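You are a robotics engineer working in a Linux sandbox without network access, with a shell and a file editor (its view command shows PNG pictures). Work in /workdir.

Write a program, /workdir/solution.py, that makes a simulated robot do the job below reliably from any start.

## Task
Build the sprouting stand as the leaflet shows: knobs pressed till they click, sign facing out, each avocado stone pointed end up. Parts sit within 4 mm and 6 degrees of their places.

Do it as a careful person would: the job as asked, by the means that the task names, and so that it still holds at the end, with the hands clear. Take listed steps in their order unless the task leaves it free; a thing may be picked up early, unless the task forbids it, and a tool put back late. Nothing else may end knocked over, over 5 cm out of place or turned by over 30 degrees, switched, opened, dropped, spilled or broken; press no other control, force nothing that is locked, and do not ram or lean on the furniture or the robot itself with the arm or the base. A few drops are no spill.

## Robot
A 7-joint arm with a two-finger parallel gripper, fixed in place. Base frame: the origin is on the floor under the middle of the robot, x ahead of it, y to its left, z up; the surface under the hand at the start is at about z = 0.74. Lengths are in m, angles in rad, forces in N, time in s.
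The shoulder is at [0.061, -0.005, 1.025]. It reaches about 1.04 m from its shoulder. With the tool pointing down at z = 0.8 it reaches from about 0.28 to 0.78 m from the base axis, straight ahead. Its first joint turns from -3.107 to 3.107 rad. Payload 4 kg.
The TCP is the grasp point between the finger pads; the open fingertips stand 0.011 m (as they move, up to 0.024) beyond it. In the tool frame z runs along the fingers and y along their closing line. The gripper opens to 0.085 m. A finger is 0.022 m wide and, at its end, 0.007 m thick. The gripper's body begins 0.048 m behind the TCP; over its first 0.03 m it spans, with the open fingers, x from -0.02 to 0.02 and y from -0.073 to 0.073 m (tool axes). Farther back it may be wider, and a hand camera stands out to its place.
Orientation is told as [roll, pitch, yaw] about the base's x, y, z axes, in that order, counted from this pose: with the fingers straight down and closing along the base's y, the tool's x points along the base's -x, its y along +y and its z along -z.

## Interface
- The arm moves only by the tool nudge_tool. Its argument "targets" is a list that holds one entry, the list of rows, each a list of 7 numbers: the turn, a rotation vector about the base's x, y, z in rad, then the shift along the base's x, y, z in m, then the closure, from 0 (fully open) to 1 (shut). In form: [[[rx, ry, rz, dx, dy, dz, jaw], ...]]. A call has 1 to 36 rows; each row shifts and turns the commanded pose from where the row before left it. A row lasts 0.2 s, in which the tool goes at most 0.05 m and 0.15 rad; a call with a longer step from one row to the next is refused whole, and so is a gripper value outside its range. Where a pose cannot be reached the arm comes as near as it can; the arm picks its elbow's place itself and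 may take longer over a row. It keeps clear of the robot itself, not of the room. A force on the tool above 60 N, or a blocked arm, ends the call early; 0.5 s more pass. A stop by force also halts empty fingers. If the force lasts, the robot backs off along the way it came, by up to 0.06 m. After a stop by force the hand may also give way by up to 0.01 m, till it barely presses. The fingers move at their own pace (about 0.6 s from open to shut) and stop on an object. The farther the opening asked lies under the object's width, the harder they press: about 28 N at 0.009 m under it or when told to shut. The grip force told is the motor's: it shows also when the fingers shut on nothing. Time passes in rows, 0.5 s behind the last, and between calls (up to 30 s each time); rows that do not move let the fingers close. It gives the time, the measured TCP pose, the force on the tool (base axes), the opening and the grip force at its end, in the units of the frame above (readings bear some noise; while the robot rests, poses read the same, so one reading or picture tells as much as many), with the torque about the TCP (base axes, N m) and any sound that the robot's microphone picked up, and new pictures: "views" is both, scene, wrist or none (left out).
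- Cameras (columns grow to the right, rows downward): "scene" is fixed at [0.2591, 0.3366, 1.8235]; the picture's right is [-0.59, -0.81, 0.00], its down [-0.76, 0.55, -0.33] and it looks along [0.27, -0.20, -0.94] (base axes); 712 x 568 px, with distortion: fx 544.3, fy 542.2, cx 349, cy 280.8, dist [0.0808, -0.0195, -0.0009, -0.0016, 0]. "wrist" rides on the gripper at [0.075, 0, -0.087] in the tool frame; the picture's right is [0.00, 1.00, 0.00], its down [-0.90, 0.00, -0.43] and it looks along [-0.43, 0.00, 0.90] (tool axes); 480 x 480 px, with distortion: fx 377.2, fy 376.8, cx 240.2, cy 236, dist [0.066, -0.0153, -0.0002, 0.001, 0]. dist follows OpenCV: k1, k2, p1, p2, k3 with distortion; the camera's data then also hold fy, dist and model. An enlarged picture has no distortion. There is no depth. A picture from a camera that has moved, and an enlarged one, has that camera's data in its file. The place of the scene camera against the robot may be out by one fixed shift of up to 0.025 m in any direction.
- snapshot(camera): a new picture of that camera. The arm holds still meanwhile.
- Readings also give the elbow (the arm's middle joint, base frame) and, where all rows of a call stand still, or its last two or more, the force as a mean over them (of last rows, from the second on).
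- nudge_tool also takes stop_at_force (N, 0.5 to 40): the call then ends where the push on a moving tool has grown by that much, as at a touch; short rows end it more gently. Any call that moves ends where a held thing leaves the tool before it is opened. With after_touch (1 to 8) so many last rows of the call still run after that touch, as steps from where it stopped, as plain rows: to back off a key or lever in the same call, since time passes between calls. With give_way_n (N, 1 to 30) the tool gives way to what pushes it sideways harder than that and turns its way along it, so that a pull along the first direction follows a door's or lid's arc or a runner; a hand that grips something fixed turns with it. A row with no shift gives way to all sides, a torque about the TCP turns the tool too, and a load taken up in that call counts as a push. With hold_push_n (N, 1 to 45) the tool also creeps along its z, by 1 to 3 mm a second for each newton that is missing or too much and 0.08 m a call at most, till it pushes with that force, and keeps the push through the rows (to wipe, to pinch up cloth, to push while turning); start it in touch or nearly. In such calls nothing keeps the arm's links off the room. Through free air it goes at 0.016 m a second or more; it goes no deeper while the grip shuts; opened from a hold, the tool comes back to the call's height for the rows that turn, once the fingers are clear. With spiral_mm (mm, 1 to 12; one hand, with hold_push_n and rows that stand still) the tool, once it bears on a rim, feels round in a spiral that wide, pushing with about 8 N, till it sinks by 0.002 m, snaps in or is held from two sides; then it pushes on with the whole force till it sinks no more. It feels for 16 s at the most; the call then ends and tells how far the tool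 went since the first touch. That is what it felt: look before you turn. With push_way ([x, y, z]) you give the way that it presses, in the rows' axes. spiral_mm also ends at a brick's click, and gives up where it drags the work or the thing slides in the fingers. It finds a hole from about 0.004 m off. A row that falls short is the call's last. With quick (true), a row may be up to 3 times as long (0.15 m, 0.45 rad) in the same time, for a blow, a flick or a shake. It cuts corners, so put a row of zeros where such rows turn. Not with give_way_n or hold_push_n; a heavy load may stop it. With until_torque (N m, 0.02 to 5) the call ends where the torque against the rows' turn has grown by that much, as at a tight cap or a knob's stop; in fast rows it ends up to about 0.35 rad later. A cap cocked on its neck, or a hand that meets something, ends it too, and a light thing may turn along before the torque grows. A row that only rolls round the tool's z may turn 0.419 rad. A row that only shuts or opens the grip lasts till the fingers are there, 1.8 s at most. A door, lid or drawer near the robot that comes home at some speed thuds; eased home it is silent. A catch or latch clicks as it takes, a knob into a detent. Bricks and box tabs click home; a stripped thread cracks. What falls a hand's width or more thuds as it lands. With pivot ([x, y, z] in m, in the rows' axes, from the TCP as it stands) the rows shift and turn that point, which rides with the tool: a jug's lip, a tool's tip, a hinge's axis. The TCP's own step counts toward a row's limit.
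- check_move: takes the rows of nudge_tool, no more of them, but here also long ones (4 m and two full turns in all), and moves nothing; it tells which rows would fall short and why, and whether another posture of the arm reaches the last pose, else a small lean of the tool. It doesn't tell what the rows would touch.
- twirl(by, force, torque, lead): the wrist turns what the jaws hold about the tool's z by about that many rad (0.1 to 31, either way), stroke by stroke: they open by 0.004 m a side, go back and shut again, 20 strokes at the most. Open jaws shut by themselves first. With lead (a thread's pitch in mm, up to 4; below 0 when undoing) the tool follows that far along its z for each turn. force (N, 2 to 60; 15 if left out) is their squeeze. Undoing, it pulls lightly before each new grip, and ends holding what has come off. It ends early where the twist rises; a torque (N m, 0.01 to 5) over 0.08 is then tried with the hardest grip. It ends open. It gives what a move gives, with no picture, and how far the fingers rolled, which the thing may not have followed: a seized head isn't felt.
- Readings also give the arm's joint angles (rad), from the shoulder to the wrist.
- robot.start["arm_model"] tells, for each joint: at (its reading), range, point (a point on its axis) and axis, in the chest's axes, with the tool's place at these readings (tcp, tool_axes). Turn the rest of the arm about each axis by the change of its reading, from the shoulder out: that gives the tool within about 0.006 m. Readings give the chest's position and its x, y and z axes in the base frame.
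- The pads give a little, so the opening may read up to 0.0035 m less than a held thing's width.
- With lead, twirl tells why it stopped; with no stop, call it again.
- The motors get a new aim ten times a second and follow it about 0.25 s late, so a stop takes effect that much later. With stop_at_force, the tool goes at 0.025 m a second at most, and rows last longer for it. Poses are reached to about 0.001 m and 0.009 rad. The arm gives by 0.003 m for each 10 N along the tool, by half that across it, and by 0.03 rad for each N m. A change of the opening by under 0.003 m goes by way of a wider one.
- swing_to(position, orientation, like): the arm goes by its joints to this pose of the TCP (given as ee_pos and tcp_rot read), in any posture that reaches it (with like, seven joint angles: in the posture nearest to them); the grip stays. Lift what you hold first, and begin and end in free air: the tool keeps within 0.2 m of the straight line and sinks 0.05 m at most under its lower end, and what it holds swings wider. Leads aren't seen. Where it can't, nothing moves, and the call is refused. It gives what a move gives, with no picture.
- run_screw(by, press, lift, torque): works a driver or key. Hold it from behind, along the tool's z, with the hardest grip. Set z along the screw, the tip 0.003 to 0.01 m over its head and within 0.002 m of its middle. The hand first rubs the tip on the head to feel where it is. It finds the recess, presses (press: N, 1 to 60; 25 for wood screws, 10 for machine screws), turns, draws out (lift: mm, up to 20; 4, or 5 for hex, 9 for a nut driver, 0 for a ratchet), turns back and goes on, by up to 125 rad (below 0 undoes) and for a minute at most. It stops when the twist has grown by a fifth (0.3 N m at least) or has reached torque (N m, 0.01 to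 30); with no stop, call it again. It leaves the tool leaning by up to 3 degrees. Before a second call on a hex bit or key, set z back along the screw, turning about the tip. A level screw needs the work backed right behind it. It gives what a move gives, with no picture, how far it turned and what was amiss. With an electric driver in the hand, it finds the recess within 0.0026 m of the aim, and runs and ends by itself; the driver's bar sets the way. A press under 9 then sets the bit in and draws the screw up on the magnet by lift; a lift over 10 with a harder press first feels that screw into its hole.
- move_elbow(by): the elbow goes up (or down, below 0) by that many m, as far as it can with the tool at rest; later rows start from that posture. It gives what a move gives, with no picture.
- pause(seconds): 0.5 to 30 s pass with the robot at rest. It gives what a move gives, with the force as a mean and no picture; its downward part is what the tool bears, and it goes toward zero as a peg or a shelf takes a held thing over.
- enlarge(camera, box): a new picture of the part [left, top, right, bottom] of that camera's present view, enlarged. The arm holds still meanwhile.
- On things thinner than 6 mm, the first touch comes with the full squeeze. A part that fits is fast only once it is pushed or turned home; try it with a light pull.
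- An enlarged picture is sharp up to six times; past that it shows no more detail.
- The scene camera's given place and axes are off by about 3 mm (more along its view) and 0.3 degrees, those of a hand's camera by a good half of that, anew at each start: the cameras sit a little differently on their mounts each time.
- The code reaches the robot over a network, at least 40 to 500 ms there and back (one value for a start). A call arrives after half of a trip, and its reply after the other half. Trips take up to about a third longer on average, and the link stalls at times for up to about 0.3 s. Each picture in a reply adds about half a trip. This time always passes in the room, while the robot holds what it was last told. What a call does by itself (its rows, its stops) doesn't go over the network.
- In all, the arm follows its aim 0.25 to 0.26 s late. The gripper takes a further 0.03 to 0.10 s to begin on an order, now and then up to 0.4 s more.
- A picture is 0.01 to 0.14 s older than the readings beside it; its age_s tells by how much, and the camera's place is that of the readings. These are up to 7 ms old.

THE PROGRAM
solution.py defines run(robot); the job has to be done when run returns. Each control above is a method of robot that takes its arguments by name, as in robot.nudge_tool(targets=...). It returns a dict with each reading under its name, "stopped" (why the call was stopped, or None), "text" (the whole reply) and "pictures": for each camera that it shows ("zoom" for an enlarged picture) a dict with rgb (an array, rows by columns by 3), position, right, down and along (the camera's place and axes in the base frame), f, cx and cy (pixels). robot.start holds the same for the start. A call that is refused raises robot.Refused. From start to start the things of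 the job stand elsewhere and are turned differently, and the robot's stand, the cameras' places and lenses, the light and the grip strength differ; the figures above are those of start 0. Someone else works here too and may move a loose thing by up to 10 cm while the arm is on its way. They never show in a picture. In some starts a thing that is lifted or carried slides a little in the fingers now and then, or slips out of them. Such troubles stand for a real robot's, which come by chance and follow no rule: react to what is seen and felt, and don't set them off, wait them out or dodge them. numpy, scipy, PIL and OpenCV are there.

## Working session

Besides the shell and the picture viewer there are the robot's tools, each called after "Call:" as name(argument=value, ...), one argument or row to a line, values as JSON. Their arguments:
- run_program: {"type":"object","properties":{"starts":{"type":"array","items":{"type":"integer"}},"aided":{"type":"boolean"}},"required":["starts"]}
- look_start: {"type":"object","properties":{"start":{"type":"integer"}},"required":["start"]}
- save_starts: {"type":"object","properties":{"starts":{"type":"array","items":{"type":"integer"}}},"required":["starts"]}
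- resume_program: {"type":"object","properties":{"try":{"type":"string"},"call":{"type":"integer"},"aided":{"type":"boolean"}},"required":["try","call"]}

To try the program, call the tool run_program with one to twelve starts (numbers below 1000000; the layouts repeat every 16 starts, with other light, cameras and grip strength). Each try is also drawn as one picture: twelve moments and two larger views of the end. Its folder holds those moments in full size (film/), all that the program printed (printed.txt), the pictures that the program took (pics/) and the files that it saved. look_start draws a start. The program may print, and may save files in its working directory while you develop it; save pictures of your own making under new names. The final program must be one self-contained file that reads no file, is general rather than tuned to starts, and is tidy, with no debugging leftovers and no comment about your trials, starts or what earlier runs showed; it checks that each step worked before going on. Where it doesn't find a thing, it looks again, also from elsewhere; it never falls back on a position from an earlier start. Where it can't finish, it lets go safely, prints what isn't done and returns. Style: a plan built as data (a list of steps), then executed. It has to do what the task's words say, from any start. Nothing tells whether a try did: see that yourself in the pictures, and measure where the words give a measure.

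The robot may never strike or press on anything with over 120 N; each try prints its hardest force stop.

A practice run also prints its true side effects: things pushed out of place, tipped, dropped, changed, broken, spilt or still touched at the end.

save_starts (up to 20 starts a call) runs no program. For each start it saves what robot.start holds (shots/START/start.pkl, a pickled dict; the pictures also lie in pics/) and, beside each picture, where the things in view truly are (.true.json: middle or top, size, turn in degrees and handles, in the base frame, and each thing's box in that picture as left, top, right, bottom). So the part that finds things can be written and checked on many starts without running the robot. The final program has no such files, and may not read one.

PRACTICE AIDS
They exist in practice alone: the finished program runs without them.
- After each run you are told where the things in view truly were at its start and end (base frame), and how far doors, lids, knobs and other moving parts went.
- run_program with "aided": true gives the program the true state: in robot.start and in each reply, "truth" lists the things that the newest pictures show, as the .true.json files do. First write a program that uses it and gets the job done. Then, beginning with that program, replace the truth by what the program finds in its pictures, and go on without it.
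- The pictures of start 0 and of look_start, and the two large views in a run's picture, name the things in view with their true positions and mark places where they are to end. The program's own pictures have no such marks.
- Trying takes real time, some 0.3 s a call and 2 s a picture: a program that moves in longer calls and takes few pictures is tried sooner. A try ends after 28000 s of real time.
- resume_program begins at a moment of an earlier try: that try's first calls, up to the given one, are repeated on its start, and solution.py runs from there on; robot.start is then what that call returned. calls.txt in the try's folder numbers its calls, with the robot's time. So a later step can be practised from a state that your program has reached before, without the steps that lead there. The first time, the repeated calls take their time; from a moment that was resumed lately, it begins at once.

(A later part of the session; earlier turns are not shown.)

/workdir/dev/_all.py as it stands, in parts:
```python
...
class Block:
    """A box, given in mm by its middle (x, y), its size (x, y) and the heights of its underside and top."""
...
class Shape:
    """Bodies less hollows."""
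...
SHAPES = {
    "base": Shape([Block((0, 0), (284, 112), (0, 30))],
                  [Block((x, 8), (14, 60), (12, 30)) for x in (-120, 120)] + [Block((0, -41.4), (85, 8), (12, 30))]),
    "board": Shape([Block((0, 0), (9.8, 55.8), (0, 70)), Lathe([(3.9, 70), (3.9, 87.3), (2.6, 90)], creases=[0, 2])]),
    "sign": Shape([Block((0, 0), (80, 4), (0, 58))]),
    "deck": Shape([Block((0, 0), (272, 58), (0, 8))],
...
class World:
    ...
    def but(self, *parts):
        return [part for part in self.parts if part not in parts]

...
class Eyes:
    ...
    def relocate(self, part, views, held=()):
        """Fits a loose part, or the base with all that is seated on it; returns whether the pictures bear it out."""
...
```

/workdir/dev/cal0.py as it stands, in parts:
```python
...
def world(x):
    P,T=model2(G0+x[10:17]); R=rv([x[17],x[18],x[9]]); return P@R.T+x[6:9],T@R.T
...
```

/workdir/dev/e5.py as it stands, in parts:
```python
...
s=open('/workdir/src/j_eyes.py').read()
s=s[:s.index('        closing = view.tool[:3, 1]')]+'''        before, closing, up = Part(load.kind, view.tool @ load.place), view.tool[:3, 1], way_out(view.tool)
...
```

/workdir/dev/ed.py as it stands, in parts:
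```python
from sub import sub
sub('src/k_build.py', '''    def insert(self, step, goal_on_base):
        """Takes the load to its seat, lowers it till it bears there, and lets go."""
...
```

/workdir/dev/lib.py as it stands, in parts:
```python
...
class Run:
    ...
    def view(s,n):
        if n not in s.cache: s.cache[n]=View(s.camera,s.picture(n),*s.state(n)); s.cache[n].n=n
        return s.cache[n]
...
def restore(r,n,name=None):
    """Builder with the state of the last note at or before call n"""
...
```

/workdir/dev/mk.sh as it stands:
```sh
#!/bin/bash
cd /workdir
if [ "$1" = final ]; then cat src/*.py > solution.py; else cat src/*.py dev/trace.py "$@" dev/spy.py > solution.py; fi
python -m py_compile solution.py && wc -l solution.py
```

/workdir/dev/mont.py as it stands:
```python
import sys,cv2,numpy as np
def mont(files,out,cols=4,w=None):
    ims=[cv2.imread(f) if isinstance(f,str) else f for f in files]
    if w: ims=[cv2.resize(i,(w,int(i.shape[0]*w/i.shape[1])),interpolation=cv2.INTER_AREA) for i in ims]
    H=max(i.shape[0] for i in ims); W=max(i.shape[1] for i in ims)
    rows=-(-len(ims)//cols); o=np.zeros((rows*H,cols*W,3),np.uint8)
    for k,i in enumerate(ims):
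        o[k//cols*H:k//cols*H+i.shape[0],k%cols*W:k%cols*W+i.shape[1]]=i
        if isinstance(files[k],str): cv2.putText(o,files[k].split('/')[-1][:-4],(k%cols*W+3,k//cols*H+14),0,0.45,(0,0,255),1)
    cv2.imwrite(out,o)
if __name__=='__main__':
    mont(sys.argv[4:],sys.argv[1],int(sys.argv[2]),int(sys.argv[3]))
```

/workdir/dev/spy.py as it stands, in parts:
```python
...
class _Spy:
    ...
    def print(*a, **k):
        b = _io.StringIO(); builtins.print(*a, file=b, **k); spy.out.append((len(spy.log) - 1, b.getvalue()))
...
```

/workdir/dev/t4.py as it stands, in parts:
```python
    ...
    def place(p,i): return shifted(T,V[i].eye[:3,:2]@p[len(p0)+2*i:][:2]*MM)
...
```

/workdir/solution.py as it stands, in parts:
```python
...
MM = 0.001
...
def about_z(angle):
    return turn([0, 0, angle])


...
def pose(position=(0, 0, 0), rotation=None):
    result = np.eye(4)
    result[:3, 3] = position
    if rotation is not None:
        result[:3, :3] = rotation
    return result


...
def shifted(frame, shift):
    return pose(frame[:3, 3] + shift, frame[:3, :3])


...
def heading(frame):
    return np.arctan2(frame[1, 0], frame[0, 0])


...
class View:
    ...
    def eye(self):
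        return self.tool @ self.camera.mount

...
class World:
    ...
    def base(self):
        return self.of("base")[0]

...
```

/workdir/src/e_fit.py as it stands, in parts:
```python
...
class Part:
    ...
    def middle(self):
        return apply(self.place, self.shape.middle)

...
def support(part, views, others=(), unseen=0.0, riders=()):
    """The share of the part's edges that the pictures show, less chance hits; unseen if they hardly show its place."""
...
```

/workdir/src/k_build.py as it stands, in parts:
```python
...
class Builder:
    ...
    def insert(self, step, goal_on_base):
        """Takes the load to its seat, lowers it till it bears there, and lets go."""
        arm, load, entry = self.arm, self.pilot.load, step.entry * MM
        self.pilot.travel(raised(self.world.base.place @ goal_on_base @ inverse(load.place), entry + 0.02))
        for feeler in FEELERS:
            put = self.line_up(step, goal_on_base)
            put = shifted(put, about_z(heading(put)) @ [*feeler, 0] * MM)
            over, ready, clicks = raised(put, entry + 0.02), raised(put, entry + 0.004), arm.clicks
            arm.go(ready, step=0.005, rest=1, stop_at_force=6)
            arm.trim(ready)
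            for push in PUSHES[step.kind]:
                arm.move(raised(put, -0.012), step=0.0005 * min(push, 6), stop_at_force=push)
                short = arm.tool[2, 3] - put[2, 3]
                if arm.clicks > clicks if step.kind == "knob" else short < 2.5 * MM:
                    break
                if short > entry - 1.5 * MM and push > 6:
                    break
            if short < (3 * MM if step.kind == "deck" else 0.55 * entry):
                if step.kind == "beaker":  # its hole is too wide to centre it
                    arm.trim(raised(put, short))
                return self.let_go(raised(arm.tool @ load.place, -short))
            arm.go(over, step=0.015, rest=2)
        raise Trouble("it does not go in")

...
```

```bash
cd /workdir; sed -n 110,190p src/e_fit.py; nproc; cd dev; export OMP_NUM_THREADS=1 OPENBLAS_NUM_THREADS=1
cat > s4.py <<'E'
from lib import *
import multiprocessing as mp
SLOTS=[((-120,8),(14,60)),((120,8),(14,60)),((0,-41.4),(85,8))]
def base_shape(c,depth,outer=True):
    hol=[]
    for at,(a,b) in SLOTS:
        hol+=[Block(at,(a-2*c,b-2*c),(12,30-depth))]
        hol+=[Block(at,(a,b),(30-depth,30))]
    return Shape([Block((0,0),(284,112),(0,30))],hol)
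VAR={'old':SHAPES['base'],'c1.7d2':base_shape(1.7,2),'c2d3':base_shape(2,3)}
def job(d):
    pat=d.split('/')[-2]; r=Run(pat); out=[]
    tb=[t for e in r.log[:60] for t in e.get('truth') or [] if 'base' in t['name']]
    prev=None
    for i,x in enumerate(r.notes):
        if x[0]=='relocate' and x[3].startswith('base') and x[2]['load'] and x[2]['load'][0] in('sign','board') and x[1] in r.files:
            n=x[1]; T=[t for t in r.log[n].get('truth') or [] if 'base' in t['name']]
            if not T: continue
            res={}
            for name,sh in VAR.items():
                SHAPES['base']=sh
                b=restore(r,n,'relocate'); v=r.view(n); held=[Part(b.pilot.load.kind,v.tool@b.pilot.load.place)]
                B=b.world.base; R=B.place[:2,:2]; res['prior']=np.r_[R.T@(B.middle[:2]-T[0]['centre'][:2])*1e3,0]
                b.eyes.relocate(B,[v],held)
                res[name]=np.r_[R.T@(B.middle[:2]-T[0]['centre'][:2])*1e3,support(B,[v],held+b.world.but(B))]
            out.append((pat,n,x[2]['load'][0],res))
    return out
if __name__=='__main__':
    ds=[d for d in sorted(glob.glob('/workdir/runs/0[23]*/log.pkl')) if '027'<=d.split('/')[-2][:3]<='031']
    with mp.Pool(os.cpu_count()) as p: R=[o for x in p.map(job,ds) for o in x]
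    pickle.dump(R,open('s4.pkl','wb'))
    for kind in('board','sign'):
        for name in ['prior',*VAR]:
            A=np.array([o[3][name] for o in R if o[2]==kind]); A=A[np.abs(np.array([o[3]['prior'] for o in R if o[2]==kind])[:,:2]).max(1)<6]
            print(kind,name,len(A),'mean',A.mean(0),'sd',A.std(0),'worst x',np.sort(abs(A[:,0]))[-5:],'y',np.sort(abs(A[:,1]))[-3:],'least support',A[:,2].min())
E
time timeout 500 python s4.py
```

```text
    return misses, weights, np.c_[pull, np.cross(points - group[0].middle, pull), -slope, -np.cross(local, slope)]


def settle(misses, weights, slopes, so_far, scale):
    """The robust least-squares step, for unknowns that each have a prior of one standard deviation."""
    step = np.zeros(len(so_far))
    for spread in scale * np.array([4, 2, 1.4, 1, 1]):
        weighted = slopes.T * weights / (1 + ((misses - slopes @ step) / spread) ** 2) ** 2
        step = np.linalg.solve(weighted @ slopes + np.eye(len(step)), weighted @ misses - so_far)
    return step


def carried(riders, before, after):
    """The parts that ride on one that goes from before to after."""
    return [Part(rider.kind, after.place @ inverse(before.place) @ rider.place) for rider in riders]


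def fit(part, views, motions, others=(), reaches=(5, 3, 2, 1.5), riders=()):
    """The part moved so that its edges, and those of the parts that ride on it, lie on those of the pictures."""
    so_far, fitted = np.zeros(motions.shape[1]), part
    for reach in reaches if views else ():
        group = [fitted, *carried(riders, part, fitted)]
        misses, weights, slopes = map(np.concatenate, zip(*(edge_terms(group, v, others, reach) for v in views)))
        so_far += settle(misses, weights, slopes[:, :6] @ motions, so_far, 0.25 + 0.3 * reach)
        fitted = part.moved(motions @ so_far)
    return fitted


def support(part, views, others=(), unseen=0.0, riders=()):
    """The share of the part's edges that the pictures show, less chance hits; unseen if they hardly show its place."""
    total, count = 0.0, 0
    for view in views:
        points, normals = outlines([part, *riders], view, others)
        if len(points):
            offsets, _, strengths = edges_across(view, points, normals, 7)
            pixels = view.project(points)
            shares = 1 / KDTree(pixels).query_ball_point(pixels, 2, return_length=True)  # edges in line count once
            hits = [(strengths * np.exp(-((offsets - shift) / 1.2) ** 2)).max(axis=1) @ shares for shift in (0, -4.5, 4.5)]
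            total, count = total + hits[0] - 0.4 * (hits[1] + hits[2]), count + shares.sum()
    return total / (count + 4) if count >= 15 else unseen


def calibrate(camera, base, views):
    """Fits the camera's place on the tool and the base together, allowing for noisy readings; returns the base."""
    views = [view for view in views if len(outline(base, view)[0]) > 100]
    shared = block_diag(freedom((6, 6, 1), (0, 0, 3)), freedom((2, 2, 2), (0.25, 0.25, 0.25)))
    noise = freedom((0.15, 0.15, 0.15), (0.04, 0.04, 0.04))
    so_far, fitted, mount = np.zeros(12 + 6 * len(views)), base, camera.mount
    for reach in (10, 8, 6, 4, 3, 2, 2, 2):
        misses, weights, slopes = zip(*(edge_terms([fitted], view, (), reach) for view in views))
        own = block_diag(*(slope[:, 6:] @ noise for slope in slopes))
        so_far += settle(np.concatenate(misses) - own @ so_far[12:], np.concatenate(weights),
                         np.c_[np.vstack(slopes) @ shared, own], so_far, 0.25 + 0.3 * reach)
        change = shared @ so_far[:12]
        fitted, camera.mount = base.moved(change[:6]), mount @ pose(change[6:9], turn(change[9:]))
    return fitted
2
board prior 124 mean [0.   0.14 0.  ] sd [0.41 0.37 0.  ] worst x [0.96 1.01 1.02 1.09 1.11] y [0.78 0.8  0.84] least support 0.0
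board old 124 mean [0.13 0.13 0.49] sd [0.62 0.41 0.07] worst x [1.28 1.31 1.41 1.52 1.54] y [0.84 0.88 0.88] least support 0.36645637733254655
board c1.7d2 124 mean [-0.02  0.06  0.48] sd [0.45 0.46 0.05] worst x [0.89 1.04 1.13 1.38 1.42] y [0.96 1.18 1.29] least support 0.3677328792724864
board c2d3 124 mean [-0.09  0.19  0.47] sd [0.48 0.37 0.05] worst x [1.09 1.11 1.41 1.54 1.94] y [0.78 0.79 0.98] least support 0.3142462246523198
sign prior 62 mean [0.2  0.13 0.  ] sd [0.73 0.44 0.  ] worst x [1.28 1.31 1.41 1.52 1.54] y [0.84 0.88 0.88] least support 0.0
sign old 62 mean [0.12 0.31 0.53] sd [0.51 0.48 0.08] worst x [0.87 1.07 1.19 1.24 1.34] y [1.13 1.23 1.5 ] least support 0.3197125272204764
sign c1.7d2 62 mean [-0.05  0.31  0.37] sd [0.58 0.55 0.09] worst x [1.1  1.28 1.32 1.75 1.98] y [1.3  1.38 1.55] least support 0.24714899499978984
sign c2d3 62 mean [0.22 0.48 0.47] sd [0.81 0.42 0.07] worst x [1.18 1.35 1.36 1.38 3.27] y [1.14 1.34 1.46] least support 0.27059603309357977
real	0m41.737s
user	1m19.589s
sys	0m0.709s
```

```bash
cd /workdir; python - <<'E'
import sys; sys.path.insert(0,'dev'); from sub import sub
sub('src/k_build.py','put = shifted(put, about_z(heading(put)) @ [*feeler, 0] * MM)','put = shifted(put, self.world.base.place[:3, :2] @ feeler * MM)')
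E
dev/mk.sh final; cp solution.py dev/solution_046.py; diff solution.py dev/solution_044.py; grep -n "heading(" solution.py | head; python -c "
import solution as s, numpy as np
print([s.shifted(np.eye(4), s.pose(rotation=s.about_z(1.0))[:3,:2] @ f * s.MM)[:3,3].round(4).tolist() for f in s.FEELERS])"
```

```text
2027 solution.py
1918c1918
<             put = shifted(put, self.world.base.place[:3, :2] @ feeler * MM)
---
>             put = shifted(put, about_z(heading(put)) @ [*feeler, 0] * MM)
86:def heading(frame):
260:        yaws = [b + wrap(heading(turn(-lean) @ tool[:3, :3]) - b)
[[0.0, 0.0, 0.0], [0.0, 0.0, 0.0], [0.0008, 0.0013, 0.0], [-0.0008, -0.0013, 0.0], [-0.0013, 0.0008, 0.0], [0.0013, -0.0008, 0.0]]
```

Call:
run_program(
  starts=[535,536,537,538,539,540,541,542,543,544,545,546],
)

```text
start 535: the program ran to its end; ended at 861 s after 434 calls; force stops 0; side effects: none; picture: runs/046_start535/film.png
truly, at the start (base frame, m): slotted oak base middle [0.522, 0.295, 0.755], turned -91.0 degrees; end board middle [0.461, 0.606, 0.79], turned -2.0 degrees; end board middle [0.511, 0.604, 0.79], turned -2.0 degrees; chalk sign middle [0.409, 0.608, 0.774], turned -92.0 degrees; holed deck middle [0.709, 0.354, 0.757], turned -92.0 degrees; clear beaker middle [0.366, 0.349, 0.786], turned 163.0 degrees; sprouting collar middle [0.591, -0.033, 0.75], turned -89.0 degrees; avocado stone middle [0.418, 0.479, 0.767], turned -88.0 degrees; clear beaker middle [0.706, 0.05, 0.786], turned -98.0 degrees; sprouting collar middle [0.58, 0.076, 0.75], turned -40.0 degrees; avocado stone middle [0.484, 0.481, 0.767], turned -88.0 degrees; clear beaker middle [0.843, -0.02, 0.786], turned 35.0 degrees; sprouting collar middle [0.462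, 0.068, 0.75], turned 4.0 degrees; avocado stone middle [0.656, 0.623, 0.763], turned -50.0 degrees; wooden knob middle [0.42, 0.149, 0.75], turned -6.0 degrees; wooden knob middle [0.376, 0.087, 0.75], turned -94.0 degrees
truly, at the end (base frame, m): slotted oak base middle [0.522, 0.295, 0.755], turned -91.0 degrees; end board middle [0.533, 0.414, 0.797], turned 89.0 degrees; end board middle [0.528, 0.174, 0.797], turned 89.0 degrees; chalk sign middle [0.481, 0.296, 0.781], turned -92.0 degrees; holed deck middle [0.531, 0.295, 0.826], turned 89.0 degrees; clear beaker middle [0.532, 0.366, 0.816], turned -94.0 degrees; sprouting collar middle [0.532, 0.294, 0.864], turned 75.0 degrees; avocado stone middle [0.532, 0.294, 0.881], turned -14.0 degrees; clear beaker middle [0.531, 0.294, 0.816], turned 51.0 degrees; sprouting collar middle [0.532, 0.366, 0.864], turned 154.0 degrees; avocado stone middle [0.532, 0.366, 0.881], turned -60.0 degrees; clear beaker middle [0.529, 0.222, 0.816], turned 94.0 degrees; sprouting collar middle [0.529, 0.223, 0.864], turned 93.0 degrees; avocado stone middle [0.529, 0.223, 0.881], turned 2.0 degrees; wooden knob middle [0.533, 0.414, 0.841], turned 97.0 degrees; wooden knob middle [0.528, 0.174, 0.841], turned 145.0 degrees
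The stand is built.

start 536: the program ran to its end; ended at 828 s after 392 calls; force stops 0; side effects: none; picture: runs/046_start536/film.png
truly, at the start (base frame, m): slotted oak base middle [0.56, 0.287, 0.755], turned -91.0 degrees; end board middle [0.472, 0.62, 0.79], turned 13.0 degrees; end board middle [0.521, 0.631, 0.79], turned 13.0 degrees; chalk sign middle [0.421, 0.608, 0.774], turned -77.0 degrees; holed deck middle [0.714, 0.239, 0.752], turned -98.0 degrees; clear beaker middle [0.533, 0.053, 0.786], turned -179.0 degrees; sprouting collar middle [0.461, 0.0, 0.75], turned 108.0 degrees; avocado stone middle [0.484, 0.486, 0.767], turned -94.0 degrees; clear beaker middle [0.632, 0.024, 0.786], turned 115.0 degrees; sprouting collar middle [0.658, -0.062, 0.75], turned 28.0 degrees; avocado stone middle [0.55, 0.481, 0.767], turned -94.0 degrees; clear beaker middle [0.459, 0.109, 0.786], turned 0.0 degrees; sprouting collar middle [0.76, -0.079, 0.75], turned 32.0 degrees; avocado stone middle [0.632, 0.59, 0.763], turned -49.0 degrees; wooden knob middle [0.447, 0.281, 0.75], turned -70.0 degrees; wooden knob middle [0.47, 0.164, 0.75], turned -163.0 degrees
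truly, at the end (base frame, m): slotted oak base middle [0.56, 0.287, 0.755], turned -91.0 degrees; end board middle [0.569, 0.408, 0.797], turned 89.0 degrees; end board middle [0.566, 0.167, 0.797], turned 89.0 degrees; chalk sign middle [0.519, 0.289, 0.781], turned -91.0 degrees; holed deck middle [0.568, 0.287, 0.826], turned 89.0 degrees; clear beaker middle [0.567, 0.214, 0.816], turned -29.0 degrees; sprouting collar middle [0.567, 0.215, 0.864], turned -118.0 degrees; avocado stone middle [0.567, 0.288, 0.881], turned -50.0 degrees; clear beaker middle [0.567, 0.287, 0.816], turned -141.0 degrees; sprouting collar middle [0.567, 0.288, 0.864], turned 87.0 degrees; avocado stone middle [0.568, 0.36, 0.881], turned 56.0 degrees; clear beaker middle [0.568, 0.359, 0.816], turned 134.0 degrees; sprouting collar middle [0.568, 0.36, 0.864], turned 136.0 degrees; avocado stone middle [0.567, 0.215, 0.881], turned 26.0 degrees; wooden knob middle [0.569, 0.408, 0.841], turned -11.0 degrees; wooden knob middle [0.566, 0.167, 0.841], turned 152.0 degrees
The stand is built.

start 537: the program ran to its end; ended at 862 s after 424 calls; force stops 0; side effects: none; picture: runs/046_start537/film.png
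truly, at the start (base frame, m): slotted oak base middle [0.435, 0.129, 0.755], turned -8.0 degrees; end board middle [0.6, 0.487, 0.79], turned 5.0 degrees; end board middle [0.65, 0.492, 0.79], turned 5.0 degrees; chalk sign middle [0.549, 0.482, 0.774], turned -85.0 degrees; holed deck middle [0.706, 0.176, 0.757], turned -84.0 degrees; clear beaker middle [0.318, -0.081, 0.786], turned 179.0 degrees; sprouting collar middle [0.682, -0.079, 0.75], turned 12.0 degrees; avocado stone middle [0.331, 0.362, 0.763], turned 60.0 degrees; clear beaker middle [0.673, -0.166, 0.786], turned 57.0 degrees; sprouting collar middle [0.477, -0.029, 0.75], turned -115.0 degrees; avocado stone middle [0.541, 0.311, 0.767], turned -121.0 degrees; clear beaker middle [0.377, -0.009, 0.786], turned -168.0 degrees; sprouting collar middle [0.875, -0.115, 0.75], turned 115.0 degrees; avocado stone middle [0.725, 0.451, 0.763], turned -82.0 degrees; wooden knob middle [0.607, -0.073, 0.75], turned -37.0 degrees; wooden knob middle [0.375, -0.065, 0.75], turned 0.0 degrees
truly, at the end (base frame, m): slotted oak base middle [0.435, 0.129, 0.755], turned -8.0 degrees; end board middle [0.317, 0.154, 0.797], turned 172.0 degrees; end board middle [0.554, 0.119, 0.797], turned -8.0 degrees; chalk sign middle [0.429, 0.089, 0.781], turned -8.0 degrees; holed deck middle [0.436, 0.136, 0.826], turned -8.0 degrees; clear beaker middle [0.506, 0.126, 0.816], turned -40.0 degrees; sprouting collar middle [0.435, 0.136, 0.864], turned 65.0 degrees; avocado stone middle [0.435, 0.136, 0.881], turned 82.0 degrees; clear beaker middle [0.435, 0.136, 0.816], turned 109.0 degrees; sprouting collar middle [0.365, 0.147, 0.864], turned -48.0 degrees; avocado stone middle [0.365, 0.147, 0.881], turned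 -40.0 degrees; clear beaker middle [0.364, 0.147, 0.816], turned -116.0 degrees; sprouting collar middle [0.506, 0.127, 0.864], turned 31.0 degrees; avocado stone middle [0.506, 0.127, 0.881], turned -45.0 degrees; wooden knob middle [0.317, 0.154, 0.841], turned 28.0 degrees; wooden knob middle [0.554, 0.119, 0.841], turned 51.0 degrees
The stand is built.

start 538: the program ran to its end; ended at 890 s after 406 calls; force stops 0; side effects: none; picture: runs/046_start538/film.png
truly, at the start (base frame, m): slotted oak base middle [0.541, 0.239, 0.755], turned -90.0 degrees; end board middle [0.469, 0.579, 0.79], turned -3.0 degrees; end board middle [0.519, 0.576, 0.79], turned -3.0 degrees; chalk sign middle [0.417, 0.582, 0.774], turned -93.0 degrees; holed deck middle [0.674, 0.236, 0.758], turned 90.0 degrees; clear beaker middle [0.723, 0.037, 0.786], turned 55.0 degrees; sprouting collar middle [0.835, -0.052, 0.75], turned 112.0 degrees; avocado stone middle [0.388, 0.42, 0.763], turned 159.0 degrees; clear beaker middle [0.591, -0.096, 0.786], turned -32.0 degrees; sprouting collar middle [0.404, 0.171, 0.75], turned -71.0 degrees; avocado stone middle [0.57, 0.43, 0.767], turned -90.0 degrees; clear beaker middle [0.569, 0.0, 0.786], turned -31.0 degrees; sprouting collar middle [0.701, -0.075, 0.75], turned 72.0 degrees; avocado stone middle [0.723, 0.491, 0.763], turned 160.0 degrees; wooden knob middle [0.445, 0.311, 0.75], turned 87.0 degrees; wooden knob middle [0.398, -0.013, 0.75], turned -127.0 degrees
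truly, at the end (base frame, m): slotted oak base middle [0.541, 0.239, 0.755], turned -90.0 degrees; end board middle [0.549, 0.359, 0.797], turned 90.0 degrees; end board middle [0.55, 0.12, 0.797], turned 90.0 degrees; chalk sign middle [0.5, 0.239, 0.781], turned -89.0 degrees; holed deck middle [0.551, 0.239, 0.826], turned -90.0 degrees; clear beaker middle [0.551, 0.168, 0.816], turned -50.0 degrees; sprouting collar middle [0.551, 0.169, 0.864], turned -22.0 degrees; avocado stone middle [0.55, 0.24, 0.881], turned -36.0 degrees; clear beaker middle [0.55, 0.311, 0.816], turned 58.0 degrees; sprouting collar middle [0.55, 0.312, 0.864], turned -12.0 degrees; avocado stone middle [0.55, 0.312, 0.881], turned 16.0 degrees; clear beaker middle [0.55, 0.239, 0.816], turned 60.0 degrees; sprouting collar middle [0.55, 0.24, 0.864], turned -77.0 degrees; avocado stone middle [0.551, 0.168, 0.881], turned -127.0 degrees; wooden knob middle [0.549, 0.359, 0.841], turned 132.0 degrees; wooden knob middle [0.55, 0.12, 0.841], turned 9.0 degrees
The stand is built.

start 539: the program ran to its end; ended at 708 s after 390 calls; force stops 0; side effects: none; picture: runs/046_start539/film.png
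truly, at the start (base frame, m): slotted oak base middle [0.429, 0.197, 0.755], turned -16.0 degrees; end board middle [0.47, 0.581, 0.79], turned 23.0 degrees; end board middle [0.516, 0.601, 0.79], turned 23.0 degrees; chalk sign middle [0.422, 0.56, 0.774], turned -67.0 degrees; holed deck middle [0.68, 0.241, 0.758], turned -85.0 degrees; clear beaker middle [0.874, -0.087, 0.786], turned 74.0 degrees; sprouting collar middle [0.481, -0.042, 0.75], turned -98.0 degrees; avocado stone middle [0.341, 0.389, 0.763], turned 57.0 degrees; clear beaker middle [0.635, 0.036, 0.786], turned -81.0 degrees; sprouting collar middle [0.606, -0.101, 0.75], turned -58.0 degrees; avocado stone middle [0.6, 0.421, 0.767], turned -92.0 degrees; clear beaker middle [0.57, 0.04, 0.786], turned 87.0 degrees; sprouting collar middle [0.716, -0.04, 0.75], turned -57.0 degrees; avocado stone middle [0.698, 0.548, 0.763], turned -47.0 degrees; wooden knob middle [0.404, 0.009, 0.75], turned -174.0 degrees; wooden knob middle [0.452, 0.043, 0.75], turned 156.0 degrees
truly, at the end (base frame, m): slotted oak base middle [0.429, 0.197, 0.755], turned -16.0 degrees; end board middle [0.315, 0.237, 0.797], turned -16.0 degrees; end board middle [0.546, 0.172, 0.797], turned -16.0 degrees; chalk sign middle [0.417, 0.158, 0.781], turned -16.0 degrees; holed deck middle [0.43, 0.204, 0.826], turned 164.0 degrees; clear beaker middle [0.5, 0.184, 0.816], turned 58.0 degrees; sprouting collar middle [0.5, 0.183, 0.864], turned -39.0 degrees; avocado stone middle [0.431, 0.204, 0.881], turned 162.0 degrees; clear beaker middle [0.43, 0.204, 0.816], turned 9.0 degrees; sprouting collar middle [0.431, 0.204, 0.864], turned 166.0 degrees; avocado stone middle [0.361, 0.224, 0.881], turned -168.0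 degrees; clear beaker middle [0.361, 0.224, 0.816], turned -139.0 degrees; sprouting collar middle [0.361, 0.224, 0.864], turned 3.0 degrees; avocado stone middle [0.499, 0.183, 0.881], turned -4.0 degrees; wooden knob middle [0.546, 0.172, 0.841], turned -130.0 degrees; wooden knob middle [0.315, 0.237, 0.841], turned -55.0 degrees
The stand is built.

start 540: the program ran to its end; ended at 878 s after 509 calls; force stops 0; side effects: none; picture: runs/046_start540/film.png
truly, at the start (base frame, m): slotted oak base middle [0.417, 0.181, 0.755], turned 14.0 degrees; end board middle [0.467, 0.554, 0.79], turned -18.0 degrees; end board middle [0.515, 0.539, 0.79], turned -18.0 degrees; chalk sign middle [0.418, 0.57, 0.774], turned -108.0 degrees; holed deck middle [0.689, 0.303, 0.757], turned -104.0 degrees; clear beaker middle [0.54, -0.061, 0.786], turned 66.0 degrees; sprouting collar middle [0.717, -0.124, 0.75], turned -64.0 degrees; avocado stone middle [0.452, 0.423, 0.767], turned -88.0 degrees; clear beaker middle [0.524, 0.328, 0.786], turned 137.0 degrees; sprouting collar middle [0.671, -0.034, 0.75], turned -100.0 degrees; avocado stone middle [0.518, 0.425, 0.767], turned -88.0 degrees; clear beaker middle [0.522, 0.034, 0.786], turned 61.0 degrees; sprouting collar middle [0.867, -0.069, 0.75], turned 126.0 degrees; avocado stone middle [0.627, 0.576, 0.763], turned 70.0 degrees; wooden knob middle [0.399, -0.027, 0.75], turned -35.0 degrees; wooden knob middle [0.441, 0.04, 0.75], turned -95.0 degrees
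truly, at the end (base frame, m): slotted oak base middle [0.417, 0.181, 0.755], turned 14.0 degrees; end board middle [0.298, 0.16, 0.797], turned -166.0 degrees; end board middle [0.531, 0.218, 0.797], turned -166.0 degrees; chalk sign middle [0.427, 0.141, 0.781], turned 14.0 degrees; holed deck middle [0.414, 0.189, 0.826], turned -166.0 degrees; clear beaker middle [0.415, 0.19, 0.816], turned 155.0 degrees; sprouting collar middle [0.416, 0.19, 0.864], turned 44.0 degrees; avocado stone middle [0.344, 0.171, 0.881], turned -104.0 degrees; clear beaker middle [0.484, 0.207, 0.816], turned -179.0 degrees; sprouting collar middle [0.344, 0.171, 0.864], turned -16.0 degrees; avocado stone middle [0.416, 0.19, 0.881], turned -89.0 degrees; clear beaker middle [0.344, 0.172, 0.816], turned 135.0 degrees; sprouting collar middle [0.483, 0.206, 0.864], turned 80.0 degrees; avocado stone middle [0.483, 0.206, 0.881], turned 59.0 degrees; wooden knob middle [0.531, 0.218, 0.841], turned 114.0 degrees; wooden knob middle [0.298, 0.16, 0.841], turned -65.0 degrees
right stone: the part left the fingers
The stand is built.

start 541: the program ran to its end; ended at 989 s after 440 calls; force stops 0; side effects: none; picture: runs/046_start541/film.png
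truly, at the start (base frame, m): slotted oak base middle [0.48, 0.119, 0.755], turned -33.0 degrees; end board middle [0.56, 0.486, 0.79], turned -22.0 degrees; end board middle [0.606, 0.467, 0.79], turned -22.0 degrees; chalk sign middle [0.512, 0.506, 0.774], turned -112.0 degrees; holed deck middle [0.7, 0.12, 0.758], turned -90.0 degrees; clear beaker middle [0.38, -0.147, 0.786], turned -75.0 degrees; sprouting collar middle [0.552, -0.061, 0.75], turned -84.0 degrees; avocado stone middle [0.434, 0.357, 0.767], turned -85.0 degrees; clear beaker middle [0.636, -0.076, 0.786], turned 68.0 degrees; sprouting collar middle [0.682, -0.205, 0.75], turned 126.0 degrees; avocado stone middle [0.499, 0.362, 0.767], turned -85.0 degrees; clear beaker middle [0.716, -0.107, 0.786], turned -90.0 degrees; sprouting collar middle [0.775, -0.194, 0.75], turned 37.0 degrees; avocado stone middle [0.665, 0.304, 0.763], turned 152.0 degrees; wooden knob middle [0.477, -0.154, 0.75], turned 108.0 degrees; wooden knob middle [0.603, -0.146, 0.75], turned 35.0 degrees
truly, at the end (base frame, m): slotted oak base middle [0.48, 0.119, 0.755], turned -33.0 degrees; end board middle [0.384, 0.191, 0.797], turned 147.0 degrees; end board middle [0.585, 0.06, 0.797], turned -33.0 degrees; chalk sign middle [0.458, 0.084, 0.781], turned -33.0 degrees; holed deck middle [0.484, 0.125, 0.826], turned 147.0 degrees; clear beaker middle [0.544, 0.087, 0.816], turned 27.0 degrees; sprouting collar middle [0.423, 0.165, 0.864], turned -41.0 degrees; avocado stone middle [0.423, 0.165, 0.881], turned -118.0 degrees; clear beaker middle [0.484, 0.125, 0.816], turned 155.0 degrees; sprouting collar middle [0.485, 0.125, 0.864], turned 33.0 degrees; avocado stone middle [0.544, 0.087, 0.881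], turned -163.0 degrees; clear beaker middle [0.423, 0.165, 0.816], turned -33.0 degrees; sprouting collar middle [0.544, 0.087, 0.864], turned 3.0 degrees; avocado stone middle [0.485, 0.125, 0.881], turned -106.0 degrees; wooden knob middle [0.585, 0.06, 0.841], turned -15.0 degrees; wooden knob middle [0.384, 0.191, 0.841], turned -57.0 degrees
right end board: the arm did not get there
The stand is built.

start 542: the program ran to its end; ended at 877 s after 400 calls; force stops 0; side effects: none; picture: runs/046_start542/film.png
truly, at the start (base frame, m): slotted oak base middle [0.55, 0.225, 0.755], turned -90.0 degrees; end board middle [0.554, 0.568, 0.79], turned -3.0 degrees; end board middle [0.604, 0.565, 0.79], turned -3.0 degrees; chalk sign middle [0.502, 0.571, 0.774], turned -93.0 degrees; holed deck middle [0.682, 0.226, 0.758], turned -92.0 degrees; clear beaker middle [0.775, -0.091, 0.786], turned -104.0 degrees; sprouting collar middle [0.397, 0.219, 0.75], turned -79.0 degrees; avocado stone middle [0.423, 0.408, 0.763], turned -17.0 degrees; clear beaker middle [0.409, 0.07, 0.786], turned 137.0 degrees; sprouting collar middle [0.729, 0.025, 0.75], turned -57.0 degrees; avocado stone middle [0.57, 0.426, 0.767], turned -101.0 degrees; clear beaker middle [0.394, -0.03, 0.786], turned -113.0 degrees; sprouting collar middle [0.584, -0.036, 0.75], turned 15.0 degrees; avocado stone middle [0.682, 0.517, 0.763], turned 133.0 degrees; wooden knob middle [0.405, 0.336, 0.75], turned -126.0 degrees; wooden knob middle [0.691, -0.135, 0.75], turned -93.0 degrees
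truly, at the end (base frame, m): slotted oak base middle [0.55, 0.225, 0.755], turned -90.0 degrees; end board middle [0.558, 0.345, 0.797], turned 90.0 degrees; end board middle [0.558, 0.105, 0.797], turned 90.0 degrees; chalk sign middle [0.509, 0.226, 0.781], turned -90.0 degrees; holed deck middle [0.558, 0.225, 0.826], turned 90.0 degrees; clear beaker middle [0.559, 0.153, 0.816], turned -164.0 degrees; sprouting collar middle [0.56, 0.153, 0.864], turned -4.0 degrees; avocado stone middle [0.558, 0.225, 0.881], turned 148.0 degrees; clear beaker middle [0.559, 0.224, 0.816], turned 1.0 degrees; sprouting collar middle [0.558, 0.225, 0.864], turned 137.0 degrees; avocado stone middle [0.558, 0.296, 0.881], turned 34.0 degrees; clear beaker middle [0.559, 0.296, 0.816], turned 128.0 degrees; sprouting collar middle [0.558, 0.296, 0.864], turned -135.0 degrees; avocado stone middle [0.56, 0.153, 0.881], turned 58.0 degrees; wooden knob middle [0.558, 0.345, 0.841], turned 54.0 degrees; wooden knob middle [0.558, 0.105, 0.841], turned -138.0 degrees
The stand is built.

start 543: the program ran to its end; ended at 809 s after 435 calls; force stops 0; side effects: none; picture: runs/046_start543/film.png
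truly, at the start (base frame, m): slotted oak base middle [0.571, 0.227, 0.755], turned -89.0 degrees; end board middle [0.53, 0.542, 0.79], turned 5.0 degrees; end board middle [0.58, 0.546, 0.79], turned 5.0 degrees; chalk sign middle [0.479, 0.538, 0.774], turned -85.0 degrees; holed deck middle [0.685, 0.225, 0.758], turned -90.0 degrees; clear beaker middle [0.324, -0.037, 0.786], turned 89.0 degrees; sprouting collar middle [0.519, -0.032, 0.75], turned 109.0 degrees; avocado stone middle [0.41, 0.375, 0.763], turned 153.0 degrees; clear beaker middle [0.656, 0.018, 0.786], turned 145.0 degrees; sprouting collar middle [0.408, 0.209, 0.75], turned -174.0 degrees; avocado stone middle [0.637, 0.422, 0.767], turned -82.0 degrees; clear beaker middle [0.668, -0.061, 0.786], turned 179.0 degrees; sprouting collar middle [0.738, -0.074, 0.75], turned -79.0 degrees; avocado stone middle [0.778, 0.561, 0.763], turned -179.0 degrees; wooden knob middle [0.459, 0.081, 0.75], turned -152.0 degrees; wooden knob middle [0.482, 0.166, 0.75], turned 72.0 degrees
truly, at the end (base frame, m): slotted oak base middle [0.572, 0.227, 0.755], turned -89.0 degrees; end board middle [0.582, 0.107, 0.797], turned 91.0 degrees; chalk sign middle [0.531, 0.226, 0.781], turned -89.0 degrees; holed deck middle [0.58, 0.227, 0.826], turned 91.0 degrees; clear beaker middle [0.581, 0.155, 0.816], turned 45.0 degrees; sprouting collar middle [0.579, 0.299, 0.864], turned -40.0 degrees; avocado stone middle [0.579, 0.227, 0.881], turned -175.0 degrees; clear beaker middle [0.578, 0.227, 0.816], turned -139.0 degrees; sprouting collar middle [0.581, 0.155, 0.864], turned -98.0 degrees; avocado stone middle [0.579, 0.299, 0.881], turned -35.0 degrees; clear beaker middle [0.579, 0.299, 0.816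], turned 75.0 degrees; sprouting collar middle [0.579, 0.227, 0.864], turned 133.0 degrees; avocado stone middle [0.581, 0.155, 0.881], turned 79.0 degrees; wooden knob middle [0.582, 0.107, 0.841], turned -76.0 degrees; wooden knob middle [0.577, 0.347, 0.841], turned -123.0 degrees; stone rack middle [0.637, 0.423, 0.746], turned -82.0 degrees
The stand is built.

start 544: the program ran to its end; ended at 701 s after 413 calls; force stops 0; side effects: none; picture: runs/046_start544/film.png
truly, at the start (base frame, m): slotted oak base middle [0.396, 0.079, 0.755], turned -1.0 degrees; end board middle [0.606, 0.478, 0.79], turned 0.0 degrees; end board middle [0.656, 0.478, 0.79], turned 0.0 degrees; chalk sign middle [0.554, 0.477, 0.774], turned -90.0 degrees; holed deck middle [0.611, 0.192, 0.751], turned -86.0 degrees; clear beaker middle [0.475, -0.039, 0.786], turned -83.0 degrees; sprouting collar middle [0.554, -0.099, 0.75], turned -90.0 degrees; avocado stone middle [0.5, 0.378, 0.767], turned -92.0 degrees; clear beaker middle [0.571, -0.029, 0.786], turned -94.0 degrees; sprouting collar middle [0.651, -0.145, 0.75], turned -63.0 degrees; avocado stone middle [0.566, 0.375, 0.767], turned -92.0 degrees; clear beaker middle [0.7, -0.04, 0.786], turned 88.0 degrees; sprouting collar middle [0.78, -0.144, 0.75], turned 32.0 degrees; avocado stone middle [0.716, 0.371, 0.763], turned -7.0 degrees; wooden knob middle [0.338, -0.044, 0.75], turned -62.0 degrees; wooden knob middle [0.478, 0.268, 0.75], turned -72.0 degrees
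truly, at the end (base frame, m): slotted oak base middle [0.396, 0.079, 0.755], turned -1.0 degrees; end board middle [0.276, 0.09, 0.797], turned 179.0 degrees; chalk sign middle [0.395, 0.038, 0.781], turned -1.0 degrees; holed deck middle [0.396, 0.087, 0.826], turned -1.0 degrees; clear beaker middle [0.468, 0.086, 0.816], turned 35.0 degrees; sprouting collar middle [0.325, 0.089, 0.864], turned -16.0 degrees; avocado stone middle [0.397, 0.088, 0.881], turned -124.0 degrees; clear beaker middle [0.396, 0.087, 0.816], turned 25.0 degrees; sprouting collar middle [0.397, 0.088, 0.864], turned -64.0 degrees; avocado stone middle [0.325, 0.089, 0.881], turned -138.0 degrees; clear beaker middle [0.325, 0.089, 0.816], turned -138.0 degrees; sprouting collar middle [0.468, 0.085, 0.864], turned 0.0 degrees; avocado stone middle [0.468, 0.085, 0.881], turned -113.0 degrees; wooden knob middle [0.516, 0.085, 0.841], turned 87.0 degrees; wooden knob middle [0.276, 0.09, 0.841], turned 16.0 degrees; deck rest middle [0.685, 0.175, 0.747], turned -90.0 degrees
The stand is built.

start 545: the program ran to its end; ended at 702 s after 370 calls; force stops 0; side effects: none; picture: runs/046_start545/film.png
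truly, at the start (base frame, m): slotted oak base middle [0.467, 0.156, 0.755], turned -167.0 degrees; end board middle [0.608, 0.428, 0.79], turned -2.0 degrees; end board middle [0.658, 0.426, 0.79], turned -2.0 degrees; chalk sign middle [0.556, 0.429, 0.774], turned -92.0 degrees; holed deck middle [0.735, 0.128, 0.758], turned -89.0 degrees; clear beaker middle [0.384, -0.034, 0.786], turned 111.0 degrees; sprouting collar middle [0.592, -0.139, 0.75], turned -88.0 degrees; avocado stone middle [0.47, 0.306, 0.763], turned -53.0 degrees; clear beaker middle [0.599, -0.031, 0.786], turned -57.0 degrees; sprouting collar middle [0.741, -0.199, 0.75], turned -167.0 degrees; avocado stone middle [0.629, 0.321, 0.767], turned -86.0 degrees; clear beaker middle [0.702, -0.084, 0.786], turned 14.0 degrees; sprouting collar middle [0.884, -0.178, 0.75], turned -32.0 degrees; avocado stone middle [0.747, 0.392, 0.763], turned -84.0 degrees; wooden knob middle [0.508, -0.017, 0.75], turned 116.0 degrees; wooden knob middle [0.451, 0.013, 0.75], turned -98.0 degrees
truly, at the end (base frame, m): slotted oak base middle [0.467, 0.156, 0.755], turned -167.0 degrees; end board middle [0.585, 0.175, 0.797], turned 13.0 degrees; chalk sign middle [0.458, 0.195, 0.781], turned -167.0 degrees; holed deck middle [0.468, 0.148, 0.826], turned 13.0 degrees; clear beaker middle [0.398, 0.131, 0.816], turned -145.0 degrees; sprouting collar middle [0.469, 0.149, 0.864], turned 45.0 degrees; avocado stone middle [0.469, 0.148, 0.881], turned 156.0 degrees; clear beaker middle [0.468, 0.148, 0.816], turned 47.0 degrees; sprouting collar middle [0.539, 0.163, 0.864], turned -94.0 degrees; avocado stone middle [0.539, 0.164, 0.881], turned -58.0 degrees; clear beaker middle [0.538, 0.164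, 0.816], turned 117.0 degrees; sprouting collar middle [0.399, 0.13, 0.864], turned -64.0 degrees; avocado stone middle [0.399, 0.13, 0.881], turned -131.0 degrees; wooden knob middle [0.585, 0.175, 0.841], turned 144.0 degrees; wooden knob middle [0.352, 0.12, 0.841], turned 19.0 degrees; stone rack middle [0.629, 0.321, 0.746], turned -86.0 degrees
The stand is built.

start 546: the program ran to its end; ended at 871 s after 421 calls; force stops 0; side effects: none; picture: runs/046_start546/film.png
truly, at the start (base frame, m): slotted oak base middle [0.553, 0.292, 0.755], turned -92.0 degrees; end board middle [0.459, 0.61, 0.79], turned -33.0 degrees; end board middle [0.501, 0.583, 0.79], turned -33.0 degrees; chalk sign middle [0.415, 0.639, 0.774], turned -123.0 degrees; holed deck middle [0.677, 0.287, 0.758], turned -95.0 degrees; clear beaker middle [0.329, 0.155, 0.786], turned 172.0 degrees; sprouting collar middle [0.404, 0.273, 0.75], turned -6.0 degrees; avocado stone middle [0.394, 0.46, 0.763], turned 6.0 degrees; clear beaker middle [0.708, 0.082, 0.786], turned -72.0 degrees; sprouting collar middle [0.604, 0.066, 0.75], turned -13.0 degrees; avocado stone middle [0.57, 0.48, 0.767], turned -90.0 degrees; clear beaker middle [0.437, 0.068, 0.786], turned 130.0 degrees; sprouting collar middle [0.598, -0.029, 0.75], turned 75.0 degrees; avocado stone middle [0.699, 0.597, 0.763], turned -2.0 degrees; wooden knob middle [0.42, 0.394, 0.75], turned -136.0 degrees; wooden knob middle [0.513, 0.07, 0.75], turned -174.0 degrees
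truly, at the end (base frame, m): slotted oak base middle [0.553, 0.292, 0.755], turned -92.0 degrees; end board middle [0.566, 0.411, 0.797], turned -92.0 degrees; end board middle [0.557, 0.171, 0.797], turned -92.0 degrees; chalk sign middle [0.512, 0.292, 0.781], turned -91.0 degrees; holed deck middle [0.563, 0.291, 0.826], turned -92.0 degrees; clear beaker middle [0.566, 0.363, 0.816], turned -40.0 degrees; sprouting collar middle [0.561, 0.219, 0.864], turned 113.0 degrees; avocado stone middle [0.563, 0.292, 0.881], turned 153.0 degrees; clear beaker middle [0.561, 0.219, 0.816], turned -28.0 degrees; sprouting collar middle [0.563, 0.292, 0.864], turned -180.0 degrees; avocado stone middle [0.566, 0.363, 0.881], turned 43.0 degrees; clear beaker middle [0.563, 0.292, 0.816], turned -52.0 degrees; sprouting collar middle [0.566, 0.363, 0.864], turned -122.0 degrees; avocado stone middle [0.561, 0.219, 0.881], turned 26.0 degrees; wooden knob middle [0.566, 0.412, 0.841], turned -3.0 degrees; wooden knob middle [0.557, 0.171, 0.841], turned -56.0 degrees
The stand is built.
```

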